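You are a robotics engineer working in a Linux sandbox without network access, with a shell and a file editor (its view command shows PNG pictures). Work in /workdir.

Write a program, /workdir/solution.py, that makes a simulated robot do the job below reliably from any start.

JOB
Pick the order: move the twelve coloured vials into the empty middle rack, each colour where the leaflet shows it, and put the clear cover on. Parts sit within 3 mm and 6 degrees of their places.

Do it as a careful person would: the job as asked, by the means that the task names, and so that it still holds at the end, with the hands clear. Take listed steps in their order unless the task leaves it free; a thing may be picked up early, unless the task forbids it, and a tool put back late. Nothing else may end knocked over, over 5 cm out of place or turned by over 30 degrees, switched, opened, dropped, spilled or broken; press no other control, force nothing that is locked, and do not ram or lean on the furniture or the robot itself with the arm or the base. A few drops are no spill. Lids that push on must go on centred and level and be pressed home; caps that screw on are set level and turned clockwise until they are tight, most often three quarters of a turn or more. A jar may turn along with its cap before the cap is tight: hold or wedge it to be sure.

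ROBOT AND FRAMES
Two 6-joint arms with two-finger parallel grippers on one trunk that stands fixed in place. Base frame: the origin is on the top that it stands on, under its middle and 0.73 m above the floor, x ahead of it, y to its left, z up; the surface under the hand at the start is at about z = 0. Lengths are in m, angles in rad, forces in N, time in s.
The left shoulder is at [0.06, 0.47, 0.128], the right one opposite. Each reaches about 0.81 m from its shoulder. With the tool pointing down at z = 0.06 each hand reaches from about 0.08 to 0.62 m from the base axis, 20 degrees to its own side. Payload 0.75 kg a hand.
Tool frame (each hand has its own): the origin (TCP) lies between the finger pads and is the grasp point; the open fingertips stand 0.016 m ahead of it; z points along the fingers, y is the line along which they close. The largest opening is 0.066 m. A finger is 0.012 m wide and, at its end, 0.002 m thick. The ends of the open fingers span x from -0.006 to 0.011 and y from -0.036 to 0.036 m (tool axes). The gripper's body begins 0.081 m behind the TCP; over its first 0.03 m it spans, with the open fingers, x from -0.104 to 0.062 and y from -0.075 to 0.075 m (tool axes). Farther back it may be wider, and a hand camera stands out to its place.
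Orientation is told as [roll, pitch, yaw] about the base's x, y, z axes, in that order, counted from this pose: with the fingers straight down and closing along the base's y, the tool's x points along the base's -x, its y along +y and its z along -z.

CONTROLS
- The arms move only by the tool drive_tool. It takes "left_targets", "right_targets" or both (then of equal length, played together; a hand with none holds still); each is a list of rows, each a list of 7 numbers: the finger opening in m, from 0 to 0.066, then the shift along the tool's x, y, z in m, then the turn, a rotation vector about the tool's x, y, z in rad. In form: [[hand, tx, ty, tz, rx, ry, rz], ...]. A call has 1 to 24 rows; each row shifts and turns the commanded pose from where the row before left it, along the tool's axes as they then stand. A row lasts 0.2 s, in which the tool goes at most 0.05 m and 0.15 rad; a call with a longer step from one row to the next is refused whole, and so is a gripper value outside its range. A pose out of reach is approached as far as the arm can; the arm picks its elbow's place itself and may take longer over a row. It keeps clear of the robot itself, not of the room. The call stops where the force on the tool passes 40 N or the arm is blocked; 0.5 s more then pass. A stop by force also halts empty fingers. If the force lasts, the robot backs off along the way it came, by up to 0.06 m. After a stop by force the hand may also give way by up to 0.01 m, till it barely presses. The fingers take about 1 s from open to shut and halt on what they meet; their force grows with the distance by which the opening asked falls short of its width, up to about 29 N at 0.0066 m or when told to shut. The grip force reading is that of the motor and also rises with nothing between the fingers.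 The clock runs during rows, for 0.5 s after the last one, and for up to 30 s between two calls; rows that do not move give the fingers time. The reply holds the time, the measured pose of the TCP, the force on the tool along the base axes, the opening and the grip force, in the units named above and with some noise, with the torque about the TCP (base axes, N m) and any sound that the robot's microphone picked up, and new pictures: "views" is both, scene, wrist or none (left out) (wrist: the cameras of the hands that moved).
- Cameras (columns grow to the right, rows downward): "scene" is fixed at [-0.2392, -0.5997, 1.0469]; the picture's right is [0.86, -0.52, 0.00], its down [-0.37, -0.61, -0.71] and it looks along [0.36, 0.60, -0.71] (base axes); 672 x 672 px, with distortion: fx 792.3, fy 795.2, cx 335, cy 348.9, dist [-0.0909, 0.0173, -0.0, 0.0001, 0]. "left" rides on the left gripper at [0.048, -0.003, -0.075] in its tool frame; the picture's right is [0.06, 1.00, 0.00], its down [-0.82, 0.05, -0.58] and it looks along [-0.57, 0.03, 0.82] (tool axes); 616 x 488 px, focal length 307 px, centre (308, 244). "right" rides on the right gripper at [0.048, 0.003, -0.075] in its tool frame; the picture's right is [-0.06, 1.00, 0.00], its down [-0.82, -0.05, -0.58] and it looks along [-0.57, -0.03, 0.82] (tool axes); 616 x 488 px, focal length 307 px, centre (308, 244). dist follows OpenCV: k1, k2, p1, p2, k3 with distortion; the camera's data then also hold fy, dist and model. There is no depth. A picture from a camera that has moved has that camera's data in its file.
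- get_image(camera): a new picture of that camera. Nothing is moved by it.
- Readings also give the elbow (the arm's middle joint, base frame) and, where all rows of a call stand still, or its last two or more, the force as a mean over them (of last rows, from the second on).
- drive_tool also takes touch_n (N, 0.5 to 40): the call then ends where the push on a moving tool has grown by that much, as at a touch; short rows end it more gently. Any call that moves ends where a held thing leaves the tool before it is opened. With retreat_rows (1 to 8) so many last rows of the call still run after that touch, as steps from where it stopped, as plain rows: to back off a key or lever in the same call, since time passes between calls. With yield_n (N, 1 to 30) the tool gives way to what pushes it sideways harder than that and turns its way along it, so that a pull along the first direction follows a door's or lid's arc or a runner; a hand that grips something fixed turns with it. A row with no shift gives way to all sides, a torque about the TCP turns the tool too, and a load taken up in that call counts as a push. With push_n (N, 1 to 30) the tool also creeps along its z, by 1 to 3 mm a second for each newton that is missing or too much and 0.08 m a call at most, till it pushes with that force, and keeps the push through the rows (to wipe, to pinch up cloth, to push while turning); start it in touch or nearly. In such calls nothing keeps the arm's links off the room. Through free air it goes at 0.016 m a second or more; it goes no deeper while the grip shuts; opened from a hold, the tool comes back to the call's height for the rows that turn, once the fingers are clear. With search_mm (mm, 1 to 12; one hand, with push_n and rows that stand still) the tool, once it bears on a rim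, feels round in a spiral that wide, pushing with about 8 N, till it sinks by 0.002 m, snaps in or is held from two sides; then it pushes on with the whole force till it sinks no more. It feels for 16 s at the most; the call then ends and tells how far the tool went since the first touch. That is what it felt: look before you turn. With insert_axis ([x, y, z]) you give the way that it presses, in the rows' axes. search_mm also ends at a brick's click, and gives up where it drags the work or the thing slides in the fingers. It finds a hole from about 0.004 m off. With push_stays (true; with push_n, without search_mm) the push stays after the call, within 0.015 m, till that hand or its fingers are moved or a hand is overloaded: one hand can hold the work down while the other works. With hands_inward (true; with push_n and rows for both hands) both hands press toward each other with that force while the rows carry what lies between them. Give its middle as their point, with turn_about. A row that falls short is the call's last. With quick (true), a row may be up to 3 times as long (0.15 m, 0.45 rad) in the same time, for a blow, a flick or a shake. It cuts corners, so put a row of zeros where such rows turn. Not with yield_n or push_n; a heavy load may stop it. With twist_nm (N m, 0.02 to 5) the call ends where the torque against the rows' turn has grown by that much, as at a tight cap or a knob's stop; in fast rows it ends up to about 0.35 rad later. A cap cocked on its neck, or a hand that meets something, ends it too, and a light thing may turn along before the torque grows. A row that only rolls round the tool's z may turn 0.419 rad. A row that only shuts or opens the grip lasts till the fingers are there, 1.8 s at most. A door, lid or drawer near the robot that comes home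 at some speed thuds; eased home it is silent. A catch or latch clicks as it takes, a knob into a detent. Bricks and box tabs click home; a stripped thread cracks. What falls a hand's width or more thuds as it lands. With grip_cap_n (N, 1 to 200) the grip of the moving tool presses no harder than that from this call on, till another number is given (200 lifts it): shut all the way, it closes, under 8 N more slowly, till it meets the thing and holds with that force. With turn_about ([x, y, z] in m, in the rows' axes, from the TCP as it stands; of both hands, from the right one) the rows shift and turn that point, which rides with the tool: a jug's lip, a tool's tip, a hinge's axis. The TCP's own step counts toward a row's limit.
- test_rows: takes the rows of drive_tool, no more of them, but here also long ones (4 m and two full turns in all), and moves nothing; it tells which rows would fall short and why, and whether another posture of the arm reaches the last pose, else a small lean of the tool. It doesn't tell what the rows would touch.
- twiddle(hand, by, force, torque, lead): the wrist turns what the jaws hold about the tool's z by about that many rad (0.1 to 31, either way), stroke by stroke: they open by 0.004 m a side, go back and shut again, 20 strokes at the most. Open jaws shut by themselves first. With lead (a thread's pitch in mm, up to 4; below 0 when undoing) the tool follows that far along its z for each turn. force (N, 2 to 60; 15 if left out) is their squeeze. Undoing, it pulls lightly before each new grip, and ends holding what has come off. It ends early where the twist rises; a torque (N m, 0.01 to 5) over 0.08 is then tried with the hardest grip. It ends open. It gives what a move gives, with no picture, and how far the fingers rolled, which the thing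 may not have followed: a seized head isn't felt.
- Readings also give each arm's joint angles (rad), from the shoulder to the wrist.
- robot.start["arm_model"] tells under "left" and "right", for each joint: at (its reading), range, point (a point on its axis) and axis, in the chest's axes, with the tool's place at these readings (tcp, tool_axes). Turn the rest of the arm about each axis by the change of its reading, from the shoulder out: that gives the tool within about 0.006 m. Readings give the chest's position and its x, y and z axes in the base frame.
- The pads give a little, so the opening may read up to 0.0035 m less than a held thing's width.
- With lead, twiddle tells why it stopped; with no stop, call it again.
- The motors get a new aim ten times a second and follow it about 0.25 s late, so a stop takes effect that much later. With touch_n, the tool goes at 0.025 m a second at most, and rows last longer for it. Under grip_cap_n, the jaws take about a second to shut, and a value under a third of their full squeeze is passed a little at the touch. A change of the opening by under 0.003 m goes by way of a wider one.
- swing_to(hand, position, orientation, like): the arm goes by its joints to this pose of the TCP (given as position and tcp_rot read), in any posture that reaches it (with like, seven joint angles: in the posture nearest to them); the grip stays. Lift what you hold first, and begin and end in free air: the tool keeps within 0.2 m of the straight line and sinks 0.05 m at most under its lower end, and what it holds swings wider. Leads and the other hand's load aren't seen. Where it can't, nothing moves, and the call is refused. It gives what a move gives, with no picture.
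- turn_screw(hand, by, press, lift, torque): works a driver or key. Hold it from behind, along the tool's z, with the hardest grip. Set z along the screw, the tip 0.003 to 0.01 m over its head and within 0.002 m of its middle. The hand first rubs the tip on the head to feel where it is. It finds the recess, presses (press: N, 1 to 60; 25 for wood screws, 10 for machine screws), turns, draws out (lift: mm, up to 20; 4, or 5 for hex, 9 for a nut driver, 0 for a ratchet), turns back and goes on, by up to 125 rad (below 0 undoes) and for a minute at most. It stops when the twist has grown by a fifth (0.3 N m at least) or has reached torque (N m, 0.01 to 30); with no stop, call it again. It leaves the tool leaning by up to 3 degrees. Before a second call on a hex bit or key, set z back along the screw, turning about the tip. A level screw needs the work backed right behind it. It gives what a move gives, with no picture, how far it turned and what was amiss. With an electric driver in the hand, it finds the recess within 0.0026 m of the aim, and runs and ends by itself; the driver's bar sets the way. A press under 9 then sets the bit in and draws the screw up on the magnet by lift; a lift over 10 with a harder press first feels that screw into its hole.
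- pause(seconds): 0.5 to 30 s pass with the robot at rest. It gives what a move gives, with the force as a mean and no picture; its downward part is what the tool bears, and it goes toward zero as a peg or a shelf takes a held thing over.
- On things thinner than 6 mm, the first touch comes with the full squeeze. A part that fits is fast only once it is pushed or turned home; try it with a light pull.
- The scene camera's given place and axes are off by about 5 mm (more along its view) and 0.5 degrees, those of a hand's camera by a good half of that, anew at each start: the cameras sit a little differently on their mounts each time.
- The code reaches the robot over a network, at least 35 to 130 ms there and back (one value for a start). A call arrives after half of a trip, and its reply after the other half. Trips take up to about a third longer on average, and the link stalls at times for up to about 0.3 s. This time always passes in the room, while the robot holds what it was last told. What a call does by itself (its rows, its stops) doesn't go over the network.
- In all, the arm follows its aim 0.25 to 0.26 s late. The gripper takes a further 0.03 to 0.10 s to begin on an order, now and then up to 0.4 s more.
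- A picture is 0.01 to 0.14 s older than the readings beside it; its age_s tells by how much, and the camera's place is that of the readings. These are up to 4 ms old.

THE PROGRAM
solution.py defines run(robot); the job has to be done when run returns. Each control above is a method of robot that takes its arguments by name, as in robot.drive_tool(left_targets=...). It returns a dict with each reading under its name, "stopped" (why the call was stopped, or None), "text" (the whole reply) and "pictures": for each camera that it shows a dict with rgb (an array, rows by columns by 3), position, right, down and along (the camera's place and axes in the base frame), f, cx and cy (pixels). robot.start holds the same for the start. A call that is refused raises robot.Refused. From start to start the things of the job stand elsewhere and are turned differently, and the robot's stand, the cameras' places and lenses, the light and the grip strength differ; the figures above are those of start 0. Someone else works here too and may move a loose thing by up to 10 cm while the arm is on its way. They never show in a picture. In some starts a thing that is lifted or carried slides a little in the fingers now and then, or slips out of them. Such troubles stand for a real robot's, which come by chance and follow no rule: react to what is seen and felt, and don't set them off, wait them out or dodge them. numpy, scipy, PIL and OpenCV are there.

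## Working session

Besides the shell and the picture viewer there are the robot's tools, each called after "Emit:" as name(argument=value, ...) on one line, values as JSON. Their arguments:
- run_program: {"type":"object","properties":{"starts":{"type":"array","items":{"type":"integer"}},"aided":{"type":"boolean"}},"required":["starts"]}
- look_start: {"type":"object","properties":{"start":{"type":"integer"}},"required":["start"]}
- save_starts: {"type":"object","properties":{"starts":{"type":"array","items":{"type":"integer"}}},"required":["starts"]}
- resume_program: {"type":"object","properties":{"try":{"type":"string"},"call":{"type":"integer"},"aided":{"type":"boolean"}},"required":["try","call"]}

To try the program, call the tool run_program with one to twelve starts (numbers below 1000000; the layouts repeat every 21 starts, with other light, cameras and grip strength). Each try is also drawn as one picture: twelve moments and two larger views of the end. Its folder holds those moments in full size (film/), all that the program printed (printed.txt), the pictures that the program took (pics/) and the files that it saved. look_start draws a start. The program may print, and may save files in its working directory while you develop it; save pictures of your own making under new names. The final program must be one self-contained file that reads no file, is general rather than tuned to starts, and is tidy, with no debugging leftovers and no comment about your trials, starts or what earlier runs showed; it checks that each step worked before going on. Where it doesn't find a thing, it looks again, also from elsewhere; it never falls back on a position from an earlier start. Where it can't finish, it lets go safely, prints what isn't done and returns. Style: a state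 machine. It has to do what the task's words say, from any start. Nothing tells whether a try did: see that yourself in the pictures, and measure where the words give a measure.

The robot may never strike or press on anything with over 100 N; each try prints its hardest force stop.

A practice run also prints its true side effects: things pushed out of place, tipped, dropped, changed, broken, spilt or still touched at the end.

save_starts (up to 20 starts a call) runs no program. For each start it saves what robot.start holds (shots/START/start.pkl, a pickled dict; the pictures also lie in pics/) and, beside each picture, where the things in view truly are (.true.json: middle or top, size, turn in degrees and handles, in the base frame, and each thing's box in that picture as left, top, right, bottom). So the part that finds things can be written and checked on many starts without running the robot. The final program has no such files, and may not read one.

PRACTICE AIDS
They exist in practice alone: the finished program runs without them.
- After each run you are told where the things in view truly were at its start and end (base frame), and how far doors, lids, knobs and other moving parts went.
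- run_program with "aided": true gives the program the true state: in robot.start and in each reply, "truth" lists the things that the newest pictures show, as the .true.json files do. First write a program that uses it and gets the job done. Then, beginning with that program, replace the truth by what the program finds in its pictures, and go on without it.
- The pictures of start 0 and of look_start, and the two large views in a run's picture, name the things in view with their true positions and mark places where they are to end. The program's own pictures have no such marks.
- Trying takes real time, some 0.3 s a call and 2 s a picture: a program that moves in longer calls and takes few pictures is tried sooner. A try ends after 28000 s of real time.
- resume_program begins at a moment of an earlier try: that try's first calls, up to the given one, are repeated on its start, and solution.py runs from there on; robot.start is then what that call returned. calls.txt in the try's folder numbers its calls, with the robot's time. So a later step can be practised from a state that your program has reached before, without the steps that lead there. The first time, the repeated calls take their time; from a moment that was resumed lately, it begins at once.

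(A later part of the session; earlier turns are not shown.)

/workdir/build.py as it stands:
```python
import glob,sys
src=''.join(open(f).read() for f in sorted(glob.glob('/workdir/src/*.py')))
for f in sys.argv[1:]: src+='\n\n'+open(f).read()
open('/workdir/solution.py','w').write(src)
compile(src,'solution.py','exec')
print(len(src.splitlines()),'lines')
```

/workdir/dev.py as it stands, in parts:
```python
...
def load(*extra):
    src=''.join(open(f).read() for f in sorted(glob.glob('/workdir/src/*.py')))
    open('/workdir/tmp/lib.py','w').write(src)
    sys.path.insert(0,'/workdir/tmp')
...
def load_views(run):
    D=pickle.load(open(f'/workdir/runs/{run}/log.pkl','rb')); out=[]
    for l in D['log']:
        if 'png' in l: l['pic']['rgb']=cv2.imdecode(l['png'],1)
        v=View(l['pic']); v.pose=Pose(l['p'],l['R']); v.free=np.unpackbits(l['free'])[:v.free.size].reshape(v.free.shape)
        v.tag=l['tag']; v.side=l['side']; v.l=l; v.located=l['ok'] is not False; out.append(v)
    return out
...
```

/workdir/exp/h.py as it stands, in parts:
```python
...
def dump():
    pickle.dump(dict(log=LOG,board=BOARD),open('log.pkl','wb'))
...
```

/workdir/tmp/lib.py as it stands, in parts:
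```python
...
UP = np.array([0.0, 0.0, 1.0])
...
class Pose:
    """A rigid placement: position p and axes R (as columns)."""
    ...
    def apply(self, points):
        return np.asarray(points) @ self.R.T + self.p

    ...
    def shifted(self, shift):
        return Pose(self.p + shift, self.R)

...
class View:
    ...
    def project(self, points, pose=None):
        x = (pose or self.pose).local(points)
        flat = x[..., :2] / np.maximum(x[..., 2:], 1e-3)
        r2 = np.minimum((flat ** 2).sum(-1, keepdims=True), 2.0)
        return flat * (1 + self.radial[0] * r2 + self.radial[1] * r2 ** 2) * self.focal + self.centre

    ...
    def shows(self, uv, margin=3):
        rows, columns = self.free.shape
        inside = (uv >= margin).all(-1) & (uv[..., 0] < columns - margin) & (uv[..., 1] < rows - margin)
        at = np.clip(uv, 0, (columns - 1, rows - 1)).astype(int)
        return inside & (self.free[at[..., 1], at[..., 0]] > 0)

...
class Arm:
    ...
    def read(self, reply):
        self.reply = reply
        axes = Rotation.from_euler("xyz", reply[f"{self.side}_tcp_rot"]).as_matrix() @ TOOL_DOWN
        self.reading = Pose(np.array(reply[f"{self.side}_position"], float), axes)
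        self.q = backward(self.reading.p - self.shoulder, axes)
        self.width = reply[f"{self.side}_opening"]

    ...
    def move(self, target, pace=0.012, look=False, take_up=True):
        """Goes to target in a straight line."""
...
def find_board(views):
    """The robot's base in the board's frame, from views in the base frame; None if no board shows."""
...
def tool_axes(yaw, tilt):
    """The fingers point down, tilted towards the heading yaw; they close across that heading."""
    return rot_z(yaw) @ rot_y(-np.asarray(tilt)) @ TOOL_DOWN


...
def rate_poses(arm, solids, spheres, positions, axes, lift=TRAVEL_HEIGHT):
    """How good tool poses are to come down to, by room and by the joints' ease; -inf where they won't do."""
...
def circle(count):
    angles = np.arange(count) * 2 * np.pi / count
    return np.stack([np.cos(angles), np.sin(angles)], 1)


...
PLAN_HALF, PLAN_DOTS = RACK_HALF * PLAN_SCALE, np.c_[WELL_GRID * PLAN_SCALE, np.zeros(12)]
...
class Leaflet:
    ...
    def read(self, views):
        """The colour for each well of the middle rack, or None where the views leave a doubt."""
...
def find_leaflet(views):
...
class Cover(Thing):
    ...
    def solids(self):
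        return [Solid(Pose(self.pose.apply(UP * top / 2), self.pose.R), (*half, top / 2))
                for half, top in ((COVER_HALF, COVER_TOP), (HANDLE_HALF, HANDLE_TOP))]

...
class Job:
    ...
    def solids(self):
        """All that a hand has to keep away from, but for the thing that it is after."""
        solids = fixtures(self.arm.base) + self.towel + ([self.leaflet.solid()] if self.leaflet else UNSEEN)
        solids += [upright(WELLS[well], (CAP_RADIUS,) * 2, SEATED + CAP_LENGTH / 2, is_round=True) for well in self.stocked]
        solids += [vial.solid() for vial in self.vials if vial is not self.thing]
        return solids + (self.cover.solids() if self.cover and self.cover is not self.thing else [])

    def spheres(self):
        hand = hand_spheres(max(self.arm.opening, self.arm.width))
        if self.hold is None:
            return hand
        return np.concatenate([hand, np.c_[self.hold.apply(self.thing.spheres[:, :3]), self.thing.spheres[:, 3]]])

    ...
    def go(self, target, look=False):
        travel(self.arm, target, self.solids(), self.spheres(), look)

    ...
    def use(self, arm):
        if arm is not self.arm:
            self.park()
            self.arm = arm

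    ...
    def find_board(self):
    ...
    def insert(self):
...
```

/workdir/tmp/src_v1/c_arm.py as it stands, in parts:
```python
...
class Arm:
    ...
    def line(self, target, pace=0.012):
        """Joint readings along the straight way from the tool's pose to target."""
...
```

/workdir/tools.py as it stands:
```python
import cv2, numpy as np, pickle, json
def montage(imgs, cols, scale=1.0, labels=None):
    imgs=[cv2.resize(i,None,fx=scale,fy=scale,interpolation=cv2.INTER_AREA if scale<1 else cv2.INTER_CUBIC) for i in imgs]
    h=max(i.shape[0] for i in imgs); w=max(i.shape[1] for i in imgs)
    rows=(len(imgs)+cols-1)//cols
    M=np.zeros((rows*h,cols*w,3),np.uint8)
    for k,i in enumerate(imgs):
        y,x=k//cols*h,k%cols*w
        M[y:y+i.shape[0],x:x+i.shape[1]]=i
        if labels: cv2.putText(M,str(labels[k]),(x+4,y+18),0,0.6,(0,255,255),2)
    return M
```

```bash
cd /workdir && sed -n '130,$p' runs/012_start5/out.txt | grep -v '^   fit\|^   pic\|^CHOOSE \|^CARRY\|^INSERT' | cut -c1-230 | tail -62; echo; grep -v '^   pic' runs/012_start8/out.txt | cut -c1-330 | sed -n '1,14p'; grep -v '^   pic\|^   fit' runs/012_start8/out.txt | cut -c1-230 | sed -n '24,44p'
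```

```text
SET_DOWN call 255 t 344.0 real 633
   creep r [ 0.2 -0.3  0.4  1.   0.2 -0.8 -1.6  1.7  1.8  1.8] t [ 0.7 -1.3 -1.3  0.1 -0.1 -0.7  0.8  1.4  1.3  1.3] z [24. 20. 17. 15. 11.  8.  3.  2.  2.  2.] F [ 3.  3.  2.  4.  3.  4.  2. 10. 13.  3.]
   creep r [-3.6 -2.4] t [0. 0.] z [-12. -12.] F [-3. -1.]
   -> TAKE left 0 [-98.5  40.6  48.9] well 6 val -0.9 beta -0.0 hold [ 3.3  0.  12. ] tool [-97.   37.8  61. ] q [-1.1  0.6  1.5 -0.   1.2  0. ]
TAKE call 271 t 363.8 real 673
   creep r [-1.9  0.9  0.9 -0.4 -0.4] t [ 0.5  0.8  0.7 -0.1 -0.3] z [13. 11.  8.  4.  0.] F [0. 3. 3. 3. 3.]
   -> INSERT left 0 [-99.9  42.4 106.2] well 6 val -0.9 beta 0.0 hold [ 2.4 -0.  12.1] tool [  2.4 -15.   68.1] q [-1.   0.9  0.9 -0.   1.4 -0.9]
   creep r [ 1.6 -2.4 -2.4  2.4  0.6  0.2 -0.5 -0.4  0.4 -0.3 -0.2 -0.2] t [-1.   0.1  0.5  0.9  1.   0.2 -0.5 -0.8 -0.6 -0.1  0.1 -0.3] z [31. 26. 23. 22. 16. 15. 13. 10.  6.  2.  1. -1.] F [1. 2. 0. 3. 3. 3. 3. 2. 4. 2. 2. 3.]
   creep r [-2.7 -2.2] t [-0.5 -0.5] z [-12. -12.] F [-2.  1.]
   -> TAKE right 1 [ -17.2 -284.    49.1] well 7 val -1.0 beta 10.0 hold [ 3.3  0.  12. ] tool [ -16.3 -283.1   61.5] q [ 0.7  0.2  2.  -0.   0.8 -0.1]
TAKE call 299 t 393.8 real 729
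   creep r [ 0.4  0.2  0.1 -0.  -0.2] t [-1.5 -0.2  1.3  0.2  0.2] z [15. 10.  7.  2.  0.] F [3. 4. 4. 3. 3.]
   -> INSERT right 1 [ -19.6 -285.5  112.5] well 7 val -1.0 beta 10.0 hold [ 3.8 -0.  11.7] tool [  1.7 -44.5  68.2] q [ 1.1  0.8  1.  -0.2  1.2  0.9]
   creep r [-0.4 -0.2 -0.3  1.  -0.5 -1.2] t [-1.2  0.4  0.1  0.2  1.   1. ] z [23. 19. 17. 17. 15. 15.] F [-1.  0. -0.  0.  1. -3.]
   creep r [-2.1 -0.2  0.4 -0. ] t [-0.1  0.3 -0.   0.1] z [-10.  -6.  -3.   0.] F [-4. -4. -5. -4.]
   -> INSERT right 1 [ -1.1 -46.4 114. ] well 7 val -0.8 beta 12.0 hold [ 3.  -0.1 13.9] tool [ -0.2 -44.8  70.2] q [ 1.1  0.8  1.1 -0.1  1.1  0.3]
   creep r [-0.5 -0.6  0.9  0.5 -0.3  0.   0.7  0.3  1.1  0.9  0.9] t [-0.3 -0.5 -0.4 -1.6 -0.6 -0.1  0.3  0.2  0.2 -0.  -0.1] z [31. 29. 25. 22. 20. 17. 15. 13. 10.  8.  8.] F [0. 2. 2. 3. 1. 2. 4. 5. 3. 4. 0.]
   creep r [-3.8 -3.1] t [0.5 0.7] z [-13. -13.] F [-1.  1.]
   -> TAKE left 1 [-32.7 244.9  52.3] well 8 val -1.2 beta -0.0 hold [ 3.3  0.  12. ] tool [-30.3 242.6  64.3] q [-0.6  0.2  1.9 -0.   1.   0.2]
TAKE call 340 t 443.2 real 816
   creep r [ 0.5 -0.4 -0.5  1.2] t [-1.3 -0.6  0.4 -0.8] z [13.  9.  4.  0.] F [3. 2. 3. 4.]
   creep r [-1.5 -1.1 -1.7 -0.9  0.6 -0.1  0.8] t [-0.2 -0.   0.2  0.5  0.7  0.3 -1.6] z [-24. -20. -16. -12.  -9.  -5.   0.] F [-5. -5. -6. -4. -5. -5. -4.]
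   -> INSERT left 1 [-33.1 243.4 115.8] well 8 val -0.1 beta 1.0 hold [ 3.5  0.  11.6] tool [-23.7  45.   67.6] q [-1.   0.6  1.3 -0.   1.3 -0.9]
   creep r [-0.2  0.7 -0.1 -0.6 -0.2  1.1  0.1 -0.4 -0.2 -0.4 -0.3] t [-0.5  0.3  0.4  0.5 -0.3  0.7  0.4 -0.2 -0.1  0.  -0.1] z [31. 28. 25. 20. 17. 15. 13.  9.  7.  4. -0.] F [4. 3. 3. 1. 2. 3. 3. 2. 4. 3. 3.]
   creep r [-3.4 -2.2] t [-0.  0.] z [-12. -12.] F [-3. -1.]
   -> TAKE left 2 [146.6 110.9  40.9] well 9 val -0.8 beta 10.0 hold [ 3.3  0.  12. ] tool [147.6 110.3  53.3] q [-0.6  0.8  1.1  0.   1.1 -0. ]
TAKE call 373 t 482.5 real 890
   creep r [-0.1  1.5 -0.8 -0.6] t [-0.1  0.  -0.1 -0.1] z [10.  8.  3.  0.] F [2. 4. 2. 2.]
   -> INSERT left 2 [145.1 111.5 104.9] well 9 val -0.9 beta 10.0 hold [ 2.  -0.  11.6] tool [-27.   15.   67.7] q [-1.1  0.8  1.1  0.2  1.4 -1.8]
   creep r [-0.2 -0.6  1.4  0.7  0.4 -0.9 -1.2  0.4  0.9  0.4 -0.  -0.1] t [ 0.4  0.  -0.9  0.1 -0.1 -0.2 -0.7 -0.6 -0.3 -0.1  0.1  0.2] z [31. 29. 27. 23. 20. 17. 12. 11.  8.  5.  2. -1.] F [0. 3. 4. 3. 3. 3. 1. 4. 4. 3. 3. 3.]
   creep r [-0.9 -1.2] t [0.3 0.4] z [-12. -13.] F [-0.  1.]
   -> TAKE left 3 [-128.9  177.9   49.2] well 10 val -1.0 beta -0.0 hold [ 3.3  0.  12. ] tool [-125.7  177.1   61.2] q [-1.   0.2  2.  -0.   1.  -0.7]
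TAKE call 403 t 519.1 real 957
   creep r [-0.8 -0.3  1.1  0.2] t [0.2 0.3 0.7 0.4] z [11.  6.  2.  0.] F [4. 3. 4. 3.]
   -> INSERT left 3 [-131.1  179.8  108.5] well 10 val -0.8 beta -1.0 hold [ 3.6 -0.2 12. ] tool [-29.6 -17.7  68. ] q [-1.   0.8  1.  -0.   1.4  1.4]
   creep r [ 1.1 -0.5 -0.1  0.3 -0.5  0.9  0.4  0.   0.1  0.4 -0.6] t [-0.4  1.1  1.2 -0.2 -0.3  0.5  0.4  0.2 -0.   0.1  0. ] z [26. 23. 22. 20. 17. 13. 10.  8.  6.  2. -3.] F [3. 2. 1. 2. 2. 8. 2. 2. 2. 3. 3.]
   creep r [-1.4  0.4] t [-0.4 -0.4] z [-12. -12.] F [-0.  2.]
   -> TAKE right 3 [ 120.  -256.1   48.7] well 11 val -0.9 beta -0.0 hold [ 3.3  0.  12. ] tool [ 123.3 -256.1   60.7] q [ 0.6  0.7  1.2 -0.   1.2  0.6]
TAKE call 432 t 556.6 real 1026
   creep r [-0.1  0.2  1.2  0.3 -0.6 -0.8] t [-1.5 -1.1  1.6  1.6  1.1  0.3] z [14. 12.  9.  5.  1. -1.] F [2. 3. 4. 3. 3. 2.]
   -> INSERT right 3 [ 118.  -258.5  105.5] well 11 val -1.1 beta -1.0 hold [ 2.7  0.1 10.5] tool [-24.2 -45.   66.4] q [ 1.1  0.9  0.9 -0.   1.4  1.1]
   creep r [ 0.4 -0.4  0.4 -0.5  0.1  0.5  0.5 -0.1 -1.   0.5] t [-2.7 -0.3  0.5  1.4  1.6 -0.7 -0.7  0.5 -0.3 -0.5] z [28. 25. 23. 19. 18. 14. 12.  8.  3. -1.] F [ 3.  3.  2. -1.  2.  3.  3.  0.  0.  3.]
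   creep r [-1.9 -1.8  0.4] t [ 0.   0.  -0.1] z [-12. -10. -10.] F [ 0. -3.  1.]
CHECK_RACK call 462 t 593.4 real 1088
CHOOSE_COVER call 462 t 593.4 real 1088
   -> TAKE right None [-133.8 -196.     7.5] well 11 val -0.8 beta 20.0 hold [20.7  0.  59.9] tool [-142.3 -196.2   70.3] q [ 1.2  0.1  2.1 -0.2  0.5  0.1]
TAKE call 462 t 593.4 real 1089
  TROUBLE Trouble('the thing to take is not where it was')
RECOVER call 464 t 599.2 real 1096
SURVEY call 464 t 599.2 real 1096
    [('r', [27, -46, 52], 1.78), ('r', [0, -16, 52], 1.72), ('r', [27, 44, 52], 1.5), ('y', [1, -45, 52], 1.81), ('y', [-27, 44, 52], 1.74), ('y', [28, 14, 52], 1.73), ('g', [-27, 14, 52], 1.94), ('g', [27, -16, 52], 1.88), ('g', 
CHECK_RACK call 487 t 661.0 real 1196
CHOOSE_COVER call 487 t 661.0 real 1196
   -> TAKE right None [-208.3 -195.7   -0.8] well 11 val -0.7 beta 20.0 hold [20.7  0.  59.9] tool [-208.9 -196.4   62.6] q [ 1.4  0.1  2.2 -0.   0.6  0. ]
TAKE call 487 t 661.0 real 1196
   creep r [ 0.6 -0.6 -0.3  0.9 -0.3] t [-0.4  0.4 -1.5 -0.5  0.5] z [12.  7.  3.  1. -1.] F [3. 4. 3. 3. 4.]
PUT_COVER call 497 t 688.5 real 1229
   creep r [-0.4 -0.1  0.4  0.8 -1.   0.   0.3  1.   1.4 -0.8] t [ 1.6 -0.2 -0.3 -0.7  0.5 -0.3 -0.5 -0.1  0.1  0.3] z [23. 21. 18. 16. 10.  7.  5.  4.  4.  4.] F [ 2.  3.  2.  2.  0.  2.  3.  5.  2. -2.]
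   creep r [-0.3  0.1] t [-0.3 -0.5] z [-12. -12.] F [-0.  2.]
CHECK_COVER call 514 t 708.6 real 1271
FINISH call 514 t 708.6 real 1271
END call 515 real 1277 troubles 2 picks 14

FIND_BOARD call 0 t None real 0
SURVEY call 0 t None real 1
  TROUBLE Trouble('the leaflet cannot be read')
RECOVER call 24 t 59.4 real 96
SURVEY call 24 t 59.4 real 96
  TROUBLE Trouble('there is no free way')
RECOVER call 39 t 97.2 real 153
SURVEY call 39 t 97.2 real 153
    [('r', [87, 215, 52], 1.89), ('r', [-87, 245, 52], 1.79), ('r', [-5, -279, 49], 1.76), ('y', [33, 185, 52], 1.86), ('y', [-33, 245, 52], 1.75), ('y', [-6, -123, 49], 1.63), ('g', [23, -352, 6], 1.77), ('g', [60, 155, 52], 1.72), ('g', [-109, 277, 49], 1.57), ('b', [60, 245, 52], 1.88), ('b', [147, -119, 41], 1.8), ('b', [-12
CHOOSE call 62 t 152.4 real 255
   -> TAKE left 0 [ 87.3 215.2  52.1] well 0 val -1.2 beta -0.0 hold [ 3.3  0.  12. ] tool [ 89.6 212.8  64.1] q [-0.6  0.4  1.6  0.   1.1  0.2]
TAKE call 62 t 152.4 real 255
   fit 0.64 step [-0.3 -0.3  0.   4.5 -3.7  0. ] tilt 0.4 err(tool) [-0.1  0.  -0.1] true tilt 0
   creep r [ 0.4 -1.1 -0.1  0.2 -0.4] t [ 0.3 -0.1 -0.1 -1.2 -1.7] z [14. 10.  7.  2. -0.] F [3. 3. 3. 3. 3.]
   creep r [-0.3 -0.6 -0.7 -0.6 -0.7 -0.6  0.2] t [-0.1 -0.1 -0.1  0.2 -0.2  0.1 -0.7] z [-23. -20. -15. -11.  -7.  -4.  -0.] F [-5. -6. -6. -4. -6. -5. -5.]
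CARRY call 112 t 216.6 real 371
   -> INSERT left 1 [ 32.3 184.5 118.1] well 1 val -0.1 beta 0.0 hold [2.6 0.1 9.9] tool [26.9 12.4 65.9] q [-1.   0.7  1.1  0.   1.3  0.6]
INSERT call 112 t 216.6 real 371
   creep r [ 0.1 -0.3  0.1  1.5 -1.3 -0.8 -0.3  1.1  0.1  0.2  0. ] t [ 0.2 -0.5  0.4 -0.2 -0.   0.   0.4  0.5  0.2  0.4  0.1] z [28. 24. 21. 19. 15. 14.  9.  8.  4.  1. -0.] F [2. 2. 2. 2. 2. 3. 2. 3. 2. 4. 2.]
   creep r [-2.   0.7  1.4] t [-0.3  0.1 -0. ] z [-11.  -8. -11.] F [-1. -2.  0.]
CHOOSE call 130 t 235.6 real 407
   -> TAKE right 2 [  22.9 -351.6    6.4] well 2 val -7.4 beta -90.0 hold [25.3  0.  13.5] tool [  28.3 -326.9   19.9] q [ 0.6  0.3  2.  -0.   0.8 -0.7]
TAKE call 130 t 235.6 real 410
   creep r [-1.7  1.5  0.6 -0.3] t [ 0.6 -0.8  0.5 -0.1] z [11.  8.  4. -0.] F [2. 3. 3. 3.]
CARRY call 141 t 255.5 real 435
   -> SET_DOWN right 2 [  22.5 -350.4   73.9] well 2 val -6.3 beta -89.0 hold [21.3  0.4 16.1] tool [-216.1 -261.1   23.1] q [ 1.5  0.1  2.2 -0.   0.8  1.9]
SET_DOWN call 141 t 255.5 real 436
   creep r [ 0.2 -0.4 -0.8  0.4 -0.2  0.9  0.3  0.2  0.2] t [-0.4  1.4 -0.3 -0.1 -0.5 -0.2 -0.3 -0.2 -0.2] z [20. 17. 13. 10.  9.  5.  3.  2.  2.] F [ 3.  3.  3.  2.  3.  4.  6. 12.  9.]
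   creep r [-3.7 -2.   0.9  2.6] t [1.2 1.2 0.2 0.6] z [-10.  -7.  -4.  -4.] F [-5. -4. -6.  1.]
CHOOSE call 160 t 281.1 real 482
   -> TAKE right 2 [-236.7 -254.7    6.5] well 2 val -4.3 beta 60.0 hold [ 3.3  0.  13.5] tool [-246.  -252.2   16.5] q [ 2.   0.4  2.1 -0.5  1.1 -0.6]
TAKE call 160 t 281.1 real 483
   creep r [-0.6 -0.2 -0.   0.3] t [0.3 0.7 0.2 0.2] z [11.  8.  4.  0.] F [2. 3. 4. 3.]
CARRY call 170 t 299.9 real 508
   -> SET_DOWN right 2 [-234.5 -257.9   77.5] well 2 val -3.1 beta 61.0 hold [ 3.2  0.  13.8] tool [-202.5   92.6   50.5] q [ 1.3  0.9  1.2  1.3  0.9 -1.9]
```

```bash
cd /workdir && ls runs/012_start5 && head -c 900 runs/012_start5/calls.txt && echo && sed -n '100,103p' runs/012_start5/calls.txt | cut -c1-600; ls runs/012_start5/pics | wc -l; du -sh runs; df -h . | tail -1; sed -n '130,255p' runs/012_start5/out.txt | grep -n 'creep\|->' | cut -c1-250 | head -20
```

```text
calls.txt
film
film.png
log.pkl
out.txt
pics
printed.txt
solution.py
1 3.9 s drive_tool
2 5.4 s drive_tool
3 7.6 s drive_tool
4 9.4 s drive_tool
5 12.3 s drive_tool
6 14.6 s drive_tool
7 16.6 s drive_tool
8 18.6 s drive_tool
9 20.7 s drive_tool
10 22.9 s drive_tool
11 25.6 s drive_tool
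12 27.7 s drive_tool
13 33.0 s drive_tool
14 37.0 s drive_tool
15 38.9 s drive_tool
16 40.9 s drive_tool
17 43.6 s drive_tool
18 46.2 s drive_tool
19 48.2 s drive_tool
20 50.3 s drive_tool
21 52.8 s drive_tool
22 54.8 s drive_tool
23 56.8 s drive_tool
24 59.1 s drive_tool
25 73.8 s drive_tool
26 74.8 s drive_tool
27 75.7 s drive_tool
28 76.5 s drive_tool
29 77.3 s drive_tool
30 78.1 s drive_tool
31 78.9 s drive_tool
32 80.1 s drive_tool
33 82.4 s drive_tool
34 83.3 s drive_tool
35 85.7 s drive_tool
36 87.4 s drive_tool
37 88.4 s drive_tool
38 89.2 s drive_tool
39 90.2 s drive_tool
40 91.0 s drive_tool
41 91.8 s drive_tool
42 92.6 s drive_tool
43 93.5 s drive_tool
44 94.3 s 
100 165.8 s drive_tool
101 166.7 s drive_tool
102 167.5 s drive_tool
103 168.5 s drive_tool
270
1.4G	runs
/dev/vda        252G  3.0G   79G   4% /
17:   creep r [-0.8  0.9 -0.3 -0.2  0.4 -0.   0.1  0.4 -0.3 -0.5 -0.2] t [ 1.8  0.5 -1.6 -1.3 -0.6 -0.2  0.1 -0.3  0.1  0.3  0.2] z [28. 27. 24. 21. 18. 14. 12. 10.  7.  3.  1.] F [2. 3. 3. 3. 3. 3. 4. 2. 3. 2. 4.]
18:   creep r [-3.2 -1.8] t [0.2 0. ] z [-12. -12.] F [-2. -1.]
22:   -> TAKE left 3 [ 60.4 245.   51.9] well 5 val -2.5 beta 20.0 hold [ 3.3  0.  12. ] tool [ 59.5 245.5  64.4] q [-0.5  0.3  1.9 -0.   0.7  0.1]
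26:   creep r [-0.2 -0.  -0.4  0.2] t [ 0.3 -0.8 -0.5  0.2] z [12.  8.  4.  0.] F [4. 3. 3. 3.]
27:   creep r [-1.2 -1.3 -1.2  0.  -1.4 -0.9  0.1  0.6] t [-0.  -0.  -0.1 -0.2 -0.3 -0.2  0.3  0.4] z [-22. -19. -16. -11.  -9.  -6.  -2.   0.] F [-2. -7. -6. -2. -5. -6. -6. -4.]
38:   -> INSERT left 3 [ 61.5 245.4 116.7] well 5 val -1.0 beta 21.0 hold [ 2.8 -0.1 12.5] tool [-1.6 14.2 68.7] q [-1.1  0.8  1.1  0.4  1.4 -1.7]
44:   creep r [ 2.2 -1.2 -1.1  1.1 -0.3 -0.8  0.5  1.3  0.6  0.6  0.5  0.4] t [-2.  -0.7 -0.3 -0.6  0.4  0.7  1.   0.4  0.8  0.9  0.9  1. ] z [30. 26. 24. 21. 17. 15. 12. 10.  7.  6.  3.  3.] F [2. 2. 3. 2. 2. 3. 3. 3. 3. 4. 4. 0.]
45:   creep r [-2.6 -0.5  0.1  2.9] t [ 0.  -0.4 -0.2 -0.8] z [-12.  -7.  -7.  -7.] F [-2. -2. -1.  0.]
49:   -> TAKE left 0 [-89. 298.  49.] well 6 val -0.9 beta -0.0 hold [ 3.3  0.  12. ] tool [-86.2 296.4  61. ] q [-0.6 -0.   2.2 -0.   1.   0. ]
53:   creep r [-0.3  0.4 -0.1  0.7] t [-0.1 -0.1 -0.3  0.6] z [11.  8.  3.  0.] F [3. 4. 2. 4.]
57:   -> INSERT left 0 [-92.2 301.2 110.4] well 6 val -0.9 beta -0.0 hold [ 4.1  0.3 11.2] tool [ -3.1 -17.8  67.2] q [-1.   0.9  0.9 -0.   1.5  1.4]
77:   creep r [-0.   0.  -0.2 -2.6] t [-0.   0.   0.  -0.1] z [24. 24. 24. 24.] F [ 1.  0. -1. -4.]
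78:   creep r [-0.4  0.3  0.7] t [ 0.2  0.1 -0.2] z [-8. -3.  0.] F [-4. -3. -4.]
89:   -> INSERT left 0 [ -1.2 -12.5 113.4] well 6 val -0.9 beta 1.0 hold [ 3.9  0.2 11.2] tool [ -2.7 -17.7  67.2] q [-1.   0.9  0.9 -0.   1.4  1.5]
109:   creep r [ 0.4 -0.3 -0.1 -0.4 -0.2 -0.1  0.5  0.2 -0.9] t [-0.4  0.3  0.6  0.6  0.7 -0.9 -1.  -1.  -1.6] z [34. 32. 28. 22. 16. 14. 12. 11. 12.] F [ 1.  2.  3.  2.  2.  1.  2. -0. -2.]
110:   creep r [-0.5 -1.6 -1.5  0.8] t [0.2 0.5 0.2 0.1] z [-10.  -6.  -5.  -5.] F [-3. -3. -4.  2.]
121:   -> INSERT left 0 [ -1.  -12.6 106.4] well 6 val -1.0 beta 1.0 hold [ 3.8  0.1 11.3] tool [ -2.5 -17.7  67.3] q [-1.   0.9  0.9 -0.   1.4  1.5]
```

```bash
cd /workdir && cat > tmp/t1.py <<'E'
import sys; sys.path.insert(0,'/workdir')
from dev import *
V=[v for v in load_views('012_start8') if v.tag=='survey']
for W in (V[:22],V[-22:]):
    lf=find_leaflet(W); print(find_leaflet.debug, lf and lf.pose.p, lf and lf.read(W)); 
    if lf: print(lf.debug.T)
lf=find_leaflet(V[-22:]); ims=[]
for v in V[:22]:
    uv=v.project(lf.pose.apply(PLAN_DOTS))
    if v.shows(uv).sum()>2:
        im=v.rgb[...,::-1].copy()
        for p in uv: cv2.circle(im,tuple(np.rint(p).astype(int).tolist()),1,(255,0,255),-1)
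        ims.append(im)
cv2.imwrite('tmp/o.png',montage(ims,4,0.7))
E
python3 tmp/t1.py
```

```text
(np.float64(0.8268257573940478), np.float64(0.85)) [ 0.21 -0.08  0.06] None
[[0.83 0.   0.   1.   0.   0.   1.   0.   0.   0.   0.   0.  ]
 [0.   0.71 0.   0.   0.   0.   0.   1.   0.71 0.   0.   0.  ]
 [0.   0.   0.86 0.   0.67 0.   0.   0.   0.   1.   0.   0.  ]
 [0.17 0.29 0.14 0.   0.33 1.   0.   0.   0.29 0.   1.   1.  ]]
(np.float64(0.8287322732540023), np.float64(0.9236111111111112)) [ 0.21 -0.08  0.06] [0 1 2 0 2 3 0 1 1 2 3 3]
[[0.88 0.   0.   0.88 0.   0.   0.8  0.   0.   0.   0.   0.  ]
 [0.   0.86 0.   0.   0.   0.   0.   0.9  0.91 0.   0.   0.  ]
 [0.   0.   0.88 0.   0.82 0.   0.   0.   0.   0.78 0.   0.  ]
 [0.12 0.14 0.12 0.12 0.18 1.   0.2  0.1  0.09 0.22 1.   1.  ]]
```

View /workdir/tmp/o.png

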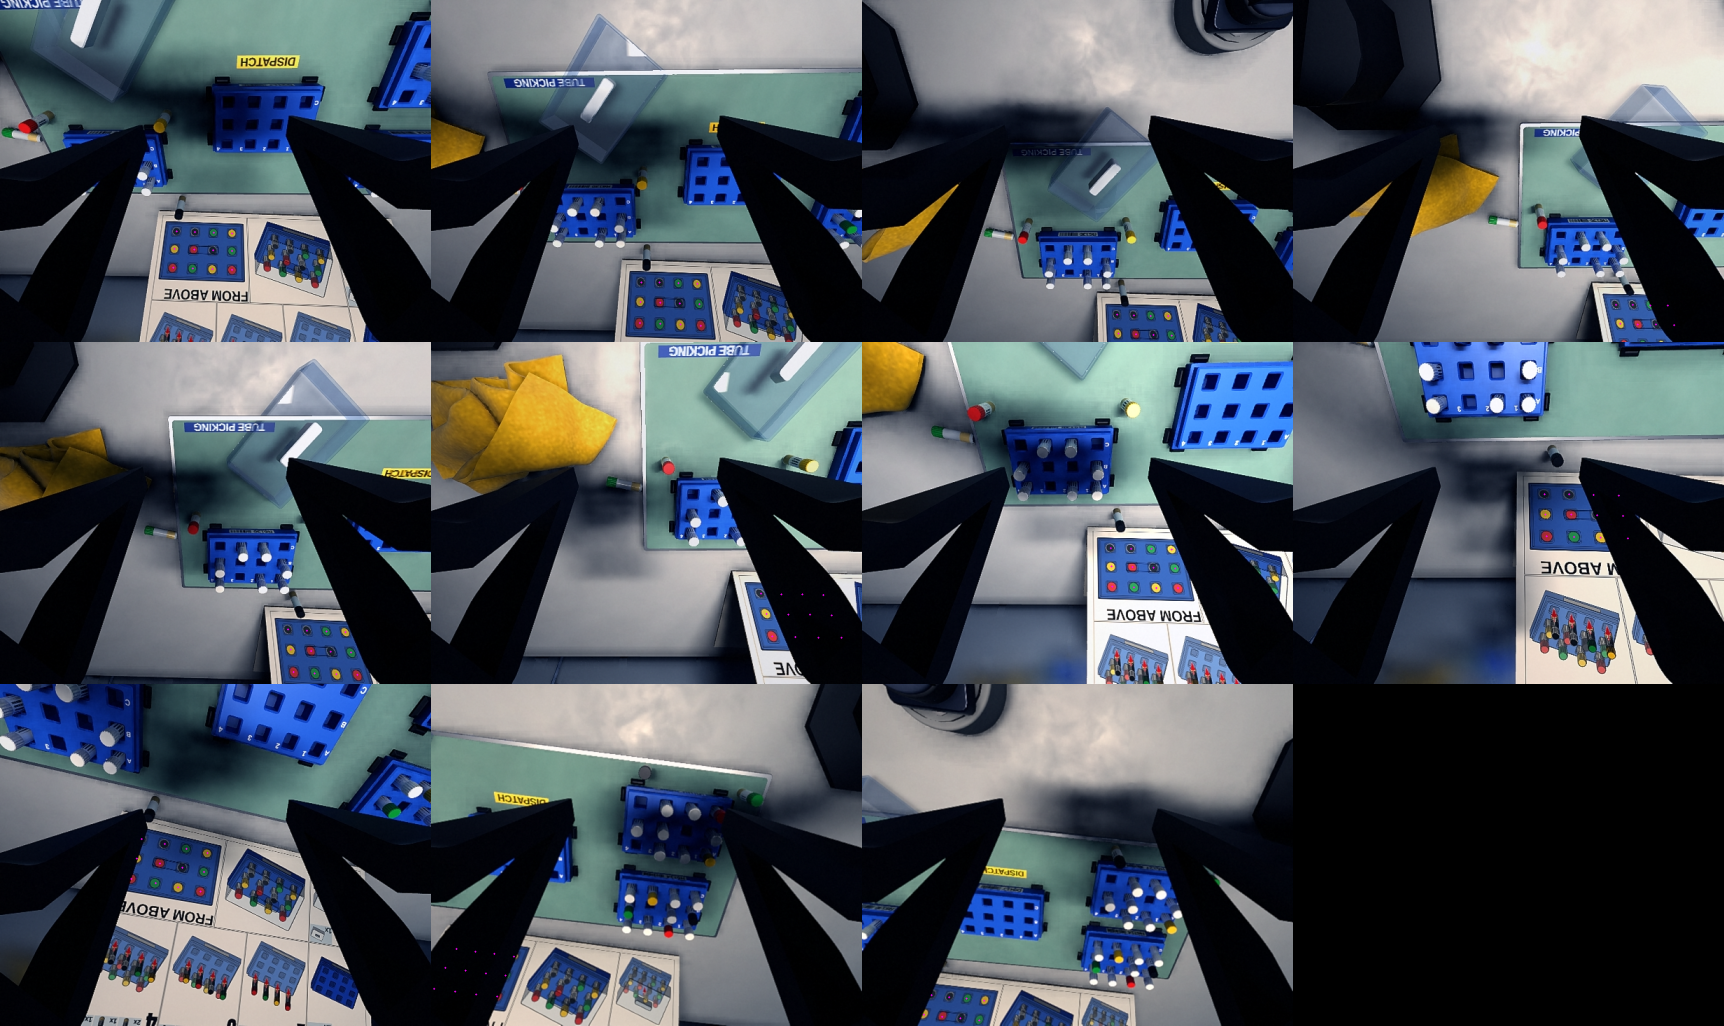

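```bash
cd /workdir && cat > tmp/t1.py <<'E'
import sys; sys.path.insert(0,'/workdir')
from dev import *
V=[v for v in load_views('012_start8') if v.tag=='survey']
ims=[]
for v in (V[6],V[12],V[-3]):
    im=(255*(v.rgb[...,::-1]/255.)**0.5).astype(np.uint8)
    cs,_=cv2.findContours(1-v.free,cv2.RETR_LIST,cv2.CHAIN_APPROX_NONE); cv2.drawContours(im,cs,-1,(0,255,0),1); ims.append(im)
    print(v.l['width'],v.l['mount'][0])
cv2.imwrite('tmp/o.png',montage(ims,3))
E
python3 tmp/t1.py
```

```text
0.066 [ 0.05  0.   -0.08]
0.066 [ 0.04 -0.   -0.07]
0.066 [ 0.04 -0.   -0.07]
```

View /workdir/tmp/o.png

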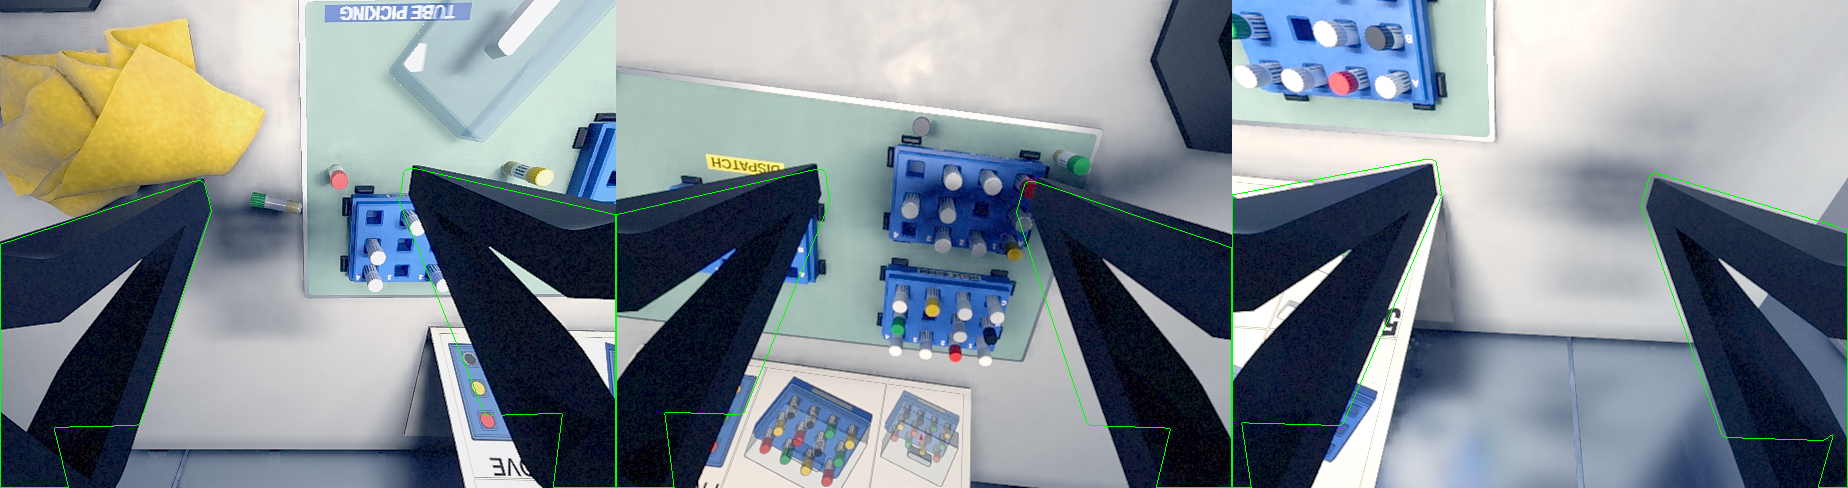

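```bash
cd /workdir && cat > exp/e7.py <<'E'
import pickle,os
def run(robot):
    J=Job(robot); J.find_board(); L=[]; rng=np.random.default_rng(int(os.getcwd().split('start')[-1]))
    for A in J.arms:
        J.use(A); fo=A.follow
        def follow(path,look=False,take_up=True,A=A,fo=fo):
            fo(path,False,take_up); r=A.reply
            L.append((A.side,tag,A.command.copy(),A.q.copy(),path[-1],A.slack.copy(),np.r_[r[A.side+'_wrist_force'],r[A.side+'_torque']],len(path)))
        A.follow=follow; n=0
        while n<9:
            s=np.sign(A.shoulder[1]); p=np.array([rng.uniform(-0.2,0.1),s*rng.uniform(-0.05,0.33),0.13]); R=tool_axes(rng.uniform(-2,2),rng.choice([0,0,0.3,0.5,1.0]))
            if n%2==0: p[:2]=rng.uniform(-0.04,0.04,2)
            if not np.isfinite(rate_poses(A,J.solids(),J.spheres(),p[None],R[None])[0]): continue
            n+=1; T=Pose(p,R); tag='go'
            try:
                J.go(T); tag='down'
                for k in range(1,7): A.move(T.shifted(-0.003*k*UP),take_up=False)
                tag='still'; A.follow(A.q[None]); tag='up'
                for k in range(1,7): A.move(T.shifted((0.003*k-0.018)*UP),take_up=False)
            except Trouble as e: print(e)
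        del A.follow
    pickle.dump(L,open('L.pkl','wb'))
E
python3 build.py exp/e7.py
```

```text
1748 lines
```

Emit:
run_program(starts=[1,5,8], aided=true)

```text
start 1: the program ran to its end; ended at 341 s after 265 calls; force stops 0; side effects: none; picture: runs/013_start1/film.png
truly, at the start (base frame, m): red capped vial middle [0.456, 0.068, 0.032], turned 173.0 degrees; black capped vial middle [0.4, 0.135, 0.035], turned -76.0 degrees; green capped vial middle [0.4, 0.045, 0.035], turned -134.0 degrees; yellow capped vial middle [0.373, 0.075, 0.035], turned -68.0 degrees; yellow capped vial middle [0.307, 0.135, 0.035], turned -139.0 degrees; green capped vial middle [0.195, 0.094, 0.024], turned 45.0 degrees; red capped vial middle [0.253, 0.135, 0.035], turned -105.0 degrees; black capped vial middle [0.216, 0.052, 0.032], turned -78.0 degrees; black capped vial middle [0.443, -0.233, 0.032], turned -15.0 degrees; red capped vial middle [0.408, -0.391, 0.032], turned 146.0 degrees; green capped vial middle [0.313, -0.434, 0.024], turned 175.0 degrees; yellow capped vial middle [0.354, -0.239, 0.032], turned -90.0 degrees; clear rack cover middle [0.28, -0.31, 0.038], turned -90.0 degrees; white capped vial middle [0.373, 0.045, 0.035], turned -81.0 degrees; white capped vial middle [0.307, 0.075, 0.035], turned -66.0 degrees; white capped vial middle [0.373, 0.105, 0.035], turned -122.0 degrees
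truly, at the end (base frame, m): red capped vial middle [0.456, 0.068, 0.032], turned 173.0 degrees; black capped vial middle [0.4, 0.135, 0.035], turned -76.0 degrees; green capped vial middle [0.4, 0.045, 0.035], turned -134.0 degrees; yellow capped vial middle [0.373, 0.075, 0.035], turned -68.0 degrees; yellow capped vial middle [0.307, 0.135, 0.035], turned -139.0 degrees; green capped vial middle [0.195, 0.094, 0.024], turned 45.0 degrees; red capped vial middle [0.253, 0.135, 0.035], turned -105.0 degrees; black capped vial middle [0.216, 0.052, 0.032], turned -78.0 degrees; black capped vial middle [0.443, -0.233, 0.032], turned -15.0 degrees; red capped vial middle [0.408, -0.391, 0.032], turned 146.0 degrees; green capped vial middle [0.313, -0.434, 0.024], turned 175.0 degrees; yellow capped vial middle [0.354, -0.239, 0.032], turned -90.0 degrees; clear rack cover middle [0.28, -0.31, 0.038], turned -90.0 degrees; twelve well dispatch rack middle [0.34, -0.11, 0.021], turned -90.0 degrees; picking board middle [0.34, -0.11, 0.007], turned -90.0 degrees; white capped vial middle [0.427, -0.265, 0.035], turned -35.0 degrees

start 5: the program ran to its end; ended at 277 s after 257 calls; force stops 0; side effects: none; picture: runs/013_start5/film.png
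truly, at the start (base frame, m): red capped vial middle [0.49, 0.268, 0.024], turned 113.0 degrees; black capped vial middle [0.4, 0.285, 0.035], turned -76.0 degrees; green capped vial middle [0.486, 0.151, 0.024], turned -178.0 degrees; yellow capped vial middle [0.373, 0.225, 0.035], turned -68.0 degrees; yellow capped vial middle [0.307, 0.285, 0.035], turned -139.0 degrees; green capped vial middle [0.222, 0.293, 0.032], turned -154.0 degrees; red capped vial middle [0.251, 0.338, 0.032], turned -148.0 degrees; black capped vial middle [0.211, 0.218, 0.032], turned 148.0 degrees; black capped vial middle [0.46, -0.216, 0.032], turned 11.0 degrees; red capped vial middle [0.371, -0.256, 0.032], turned -131.0 degrees; green capped vial middle [0.341, -0.133, 0.032], turned 57.0 degrees; yellow capped vial middle [0.323, -0.244, 0.032], turned -119.0 degrees; clear rack cover middle [0.203, -0.156, 0.037], turned 72.0 degrees; white capped vial middle [0.4, -0.115, 0.035], turned -94.0 degrees; white capped vial middle [0.373, -0.145, 0.035], turned -132.0 degrees; white capped vial middle [0.427, -0.115, 0.035], turned -35.0 degrees
truly, at the end (base frame, m): red capped vial middle [0.49, 0.268, 0.024], turned 113.0 degrees; black capped vial middle [0.4, 0.285, 0.035], turned -76.0 degrees; green capped vial middle [0.486, 0.151, 0.024], turned -178.0 degrees; yellow capped vial middle [0.373, 0.225, 0.035], turned -68.0 degrees; yellow capped vial middle [0.307, 0.285, 0.035], turned -139.0 degrees; green capped vial middle [0.222, 0.293, 0.032], turned -154.0 degrees; red capped vial middle [0.251, 0.338, 0.032], turned -148.0 degrees; black capped vial middle [0.211, 0.218, 0.032], turned 148.0 degrees; black capped vial middle [0.46, -0.216, 0.032], turned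 11.0 degrees; green capped vial middle [0.341, -0.133, 0.032], turned 57.0 degrees; yellow capped vial middle [0.323, -0.244, 0.032], turned -119.0 degrees; clear rack cover middle [0.203, -0.156, 0.037], turned 72.0 degrees; twelve well dispatch rack middle [0.34, 0.04, 0.021], turned -90.0 degrees; picking board middle [0.34, 0.04, 0.007], turned -90.0 degrees; white capped vial middle [0.4, -0.115, 0.035], turned -94.0 degrees; white capped vial middle [0.373, -0.145, 0.035], turned -132.0 degrees

start 8: the program ran to its end; ended at 294 s after 261 calls; force stops 0; side effects: none; picture: runs/013_start8/film.png
truly, at the start (base frame, m): red capped vial middle [0.377, 0.255, 0.035], turned -118.0 degrees; black capped vial middle [0.35, 0.285, 0.035], turned -76.0 degrees; green capped vial middle [0.35, 0.195, 0.035], turned -134.0 degrees; yellow capped vial middle [0.323, 0.225, 0.035], turned -68.0 degrees; yellow capped vial middle [0.257, 0.285, 0.035], turned -139.0 degrees; green capped vial middle [0.181, 0.317, 0.032], turned 80.0 degrees; red capped vial middle [0.203, 0.285, 0.035], turned -105.0 degrees; black capped vial middle [0.168, 0.197, 0.032], turned 21.0 degrees; black capped vial middle [0.437, -0.079, 0.024], turned 86.0 degrees; red capped vial middle [0.285, -0.239, 0.032], turned -178.0 degrees; green capped vial middle [0.317, -0.294, 0.006], turned -12.0 degrees; yellow capped vial middle [0.284, -0.083, 0.032], turned 9.0 degrees; clear rack cover middle [0.183, -0.126, 0.038], turned 142.0 degrees; white capped vial middle [0.35, -0.115, 0.035], turned -94.0 degrees; white capped vial middle [0.323, -0.145, 0.035], turned -132.0 degrees; white capped vial middle [0.323, 0.255, 0.035], turned -122.0 degrees
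truly, at the end (base frame, m): red capped vial middle [0.377, 0.255, 0.035], turned -118.0 degrees; black capped vial middle [0.35, 0.285, 0.035], turned -76.0 degrees; green capped vial middle [0.35, 0.195, 0.035], turned -134.0 degrees; yellow capped vial middle [0.323, 0.225, 0.035], turned -68.0 degrees; yellow capped vial middle [0.257, 0.285, 0.035], turned -139.0 degrees; green capped vial middle [0.181, 0.317, 0.032], turned 80.0 degrees; red capped vial middle [0.203, 0.285, 0.035], turned -105.0 degrees; black capped vial middle [0.168, 0.197, 0.032], turned 21.0 degrees; black capped vial middle [0.437, -0.079, 0.024], turned 86.0 degrees; red capped vial middle [0.285, -0.239, 0.032], turned -178.0 degrees; green capped vial middle [0.317, -0.294, 0.006], turned -12.0 degrees; yellow capped vial middle [0.284, -0.083, 0.032], turned 9.0 degrees; clear rack cover middle [0.183, -0.126, 0.038], turned 142.0 degrees; twelve well dispatch rack middle [0.29, 0.04, 0.021], turned -90.0 degrees; picking board middle [0.29, 0.04, 0.007], turned -90.0 degrees; white capped vial middle [0.23, 0.195, 0.035], turned -64.0 degrees
```

```bash
cd /workdir && cat > tmp/sl.py <<'E'
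import sys; sys.path.insert(0,'/workdir')
from dev import *
def plot(ax,x,y,c,lim,title):
    im=np.full((260,420,3),255,np.uint8); cv2.putText(im,title,(5,15),0,0.5,(0,0,0),1)
    for v in np.arange(-0.05,0.05,0.005):
        yy=int(130-v/lim*130); cv2.line(im,(0,yy),(420,yy),(200,200,200) if abs(v)>1e-6 else (0,0,0),1)
    for a,b,k in zip(x,y,c): cv2.circle(im,(int(a*420),int(130-b/lim*130)),2,k,-1)
    ax.append(im)
ims=[]
for j in range(6):
  for st in (1,5,8):
    L=pickle.load(open(f'runs/013_start{st}/L.pkl','rb'))
    q=np.array([l[3] for l in L]); e=np.array([l[2]-l[3] for l in L]); dq=np.diff(q,axis=0,prepend=q[:1])
    c=[(0,160,0) if l[1]=='go' else (0,0,255) if d>0.0004 else (255,0,0) if d<-0.0004 else (150,150,150) for l,d in zip(L,dq[:,j])]
    plot(ims,np.arange(len(L))/len(L),e[:,j],c,0.035 if j in(1,2) else 0.02,f'{st} j{j}')
cv2.imwrite('tmp/o.png',montage(ims,3))
E
python3 tmp/sl.py
```

```text
(no output)
```

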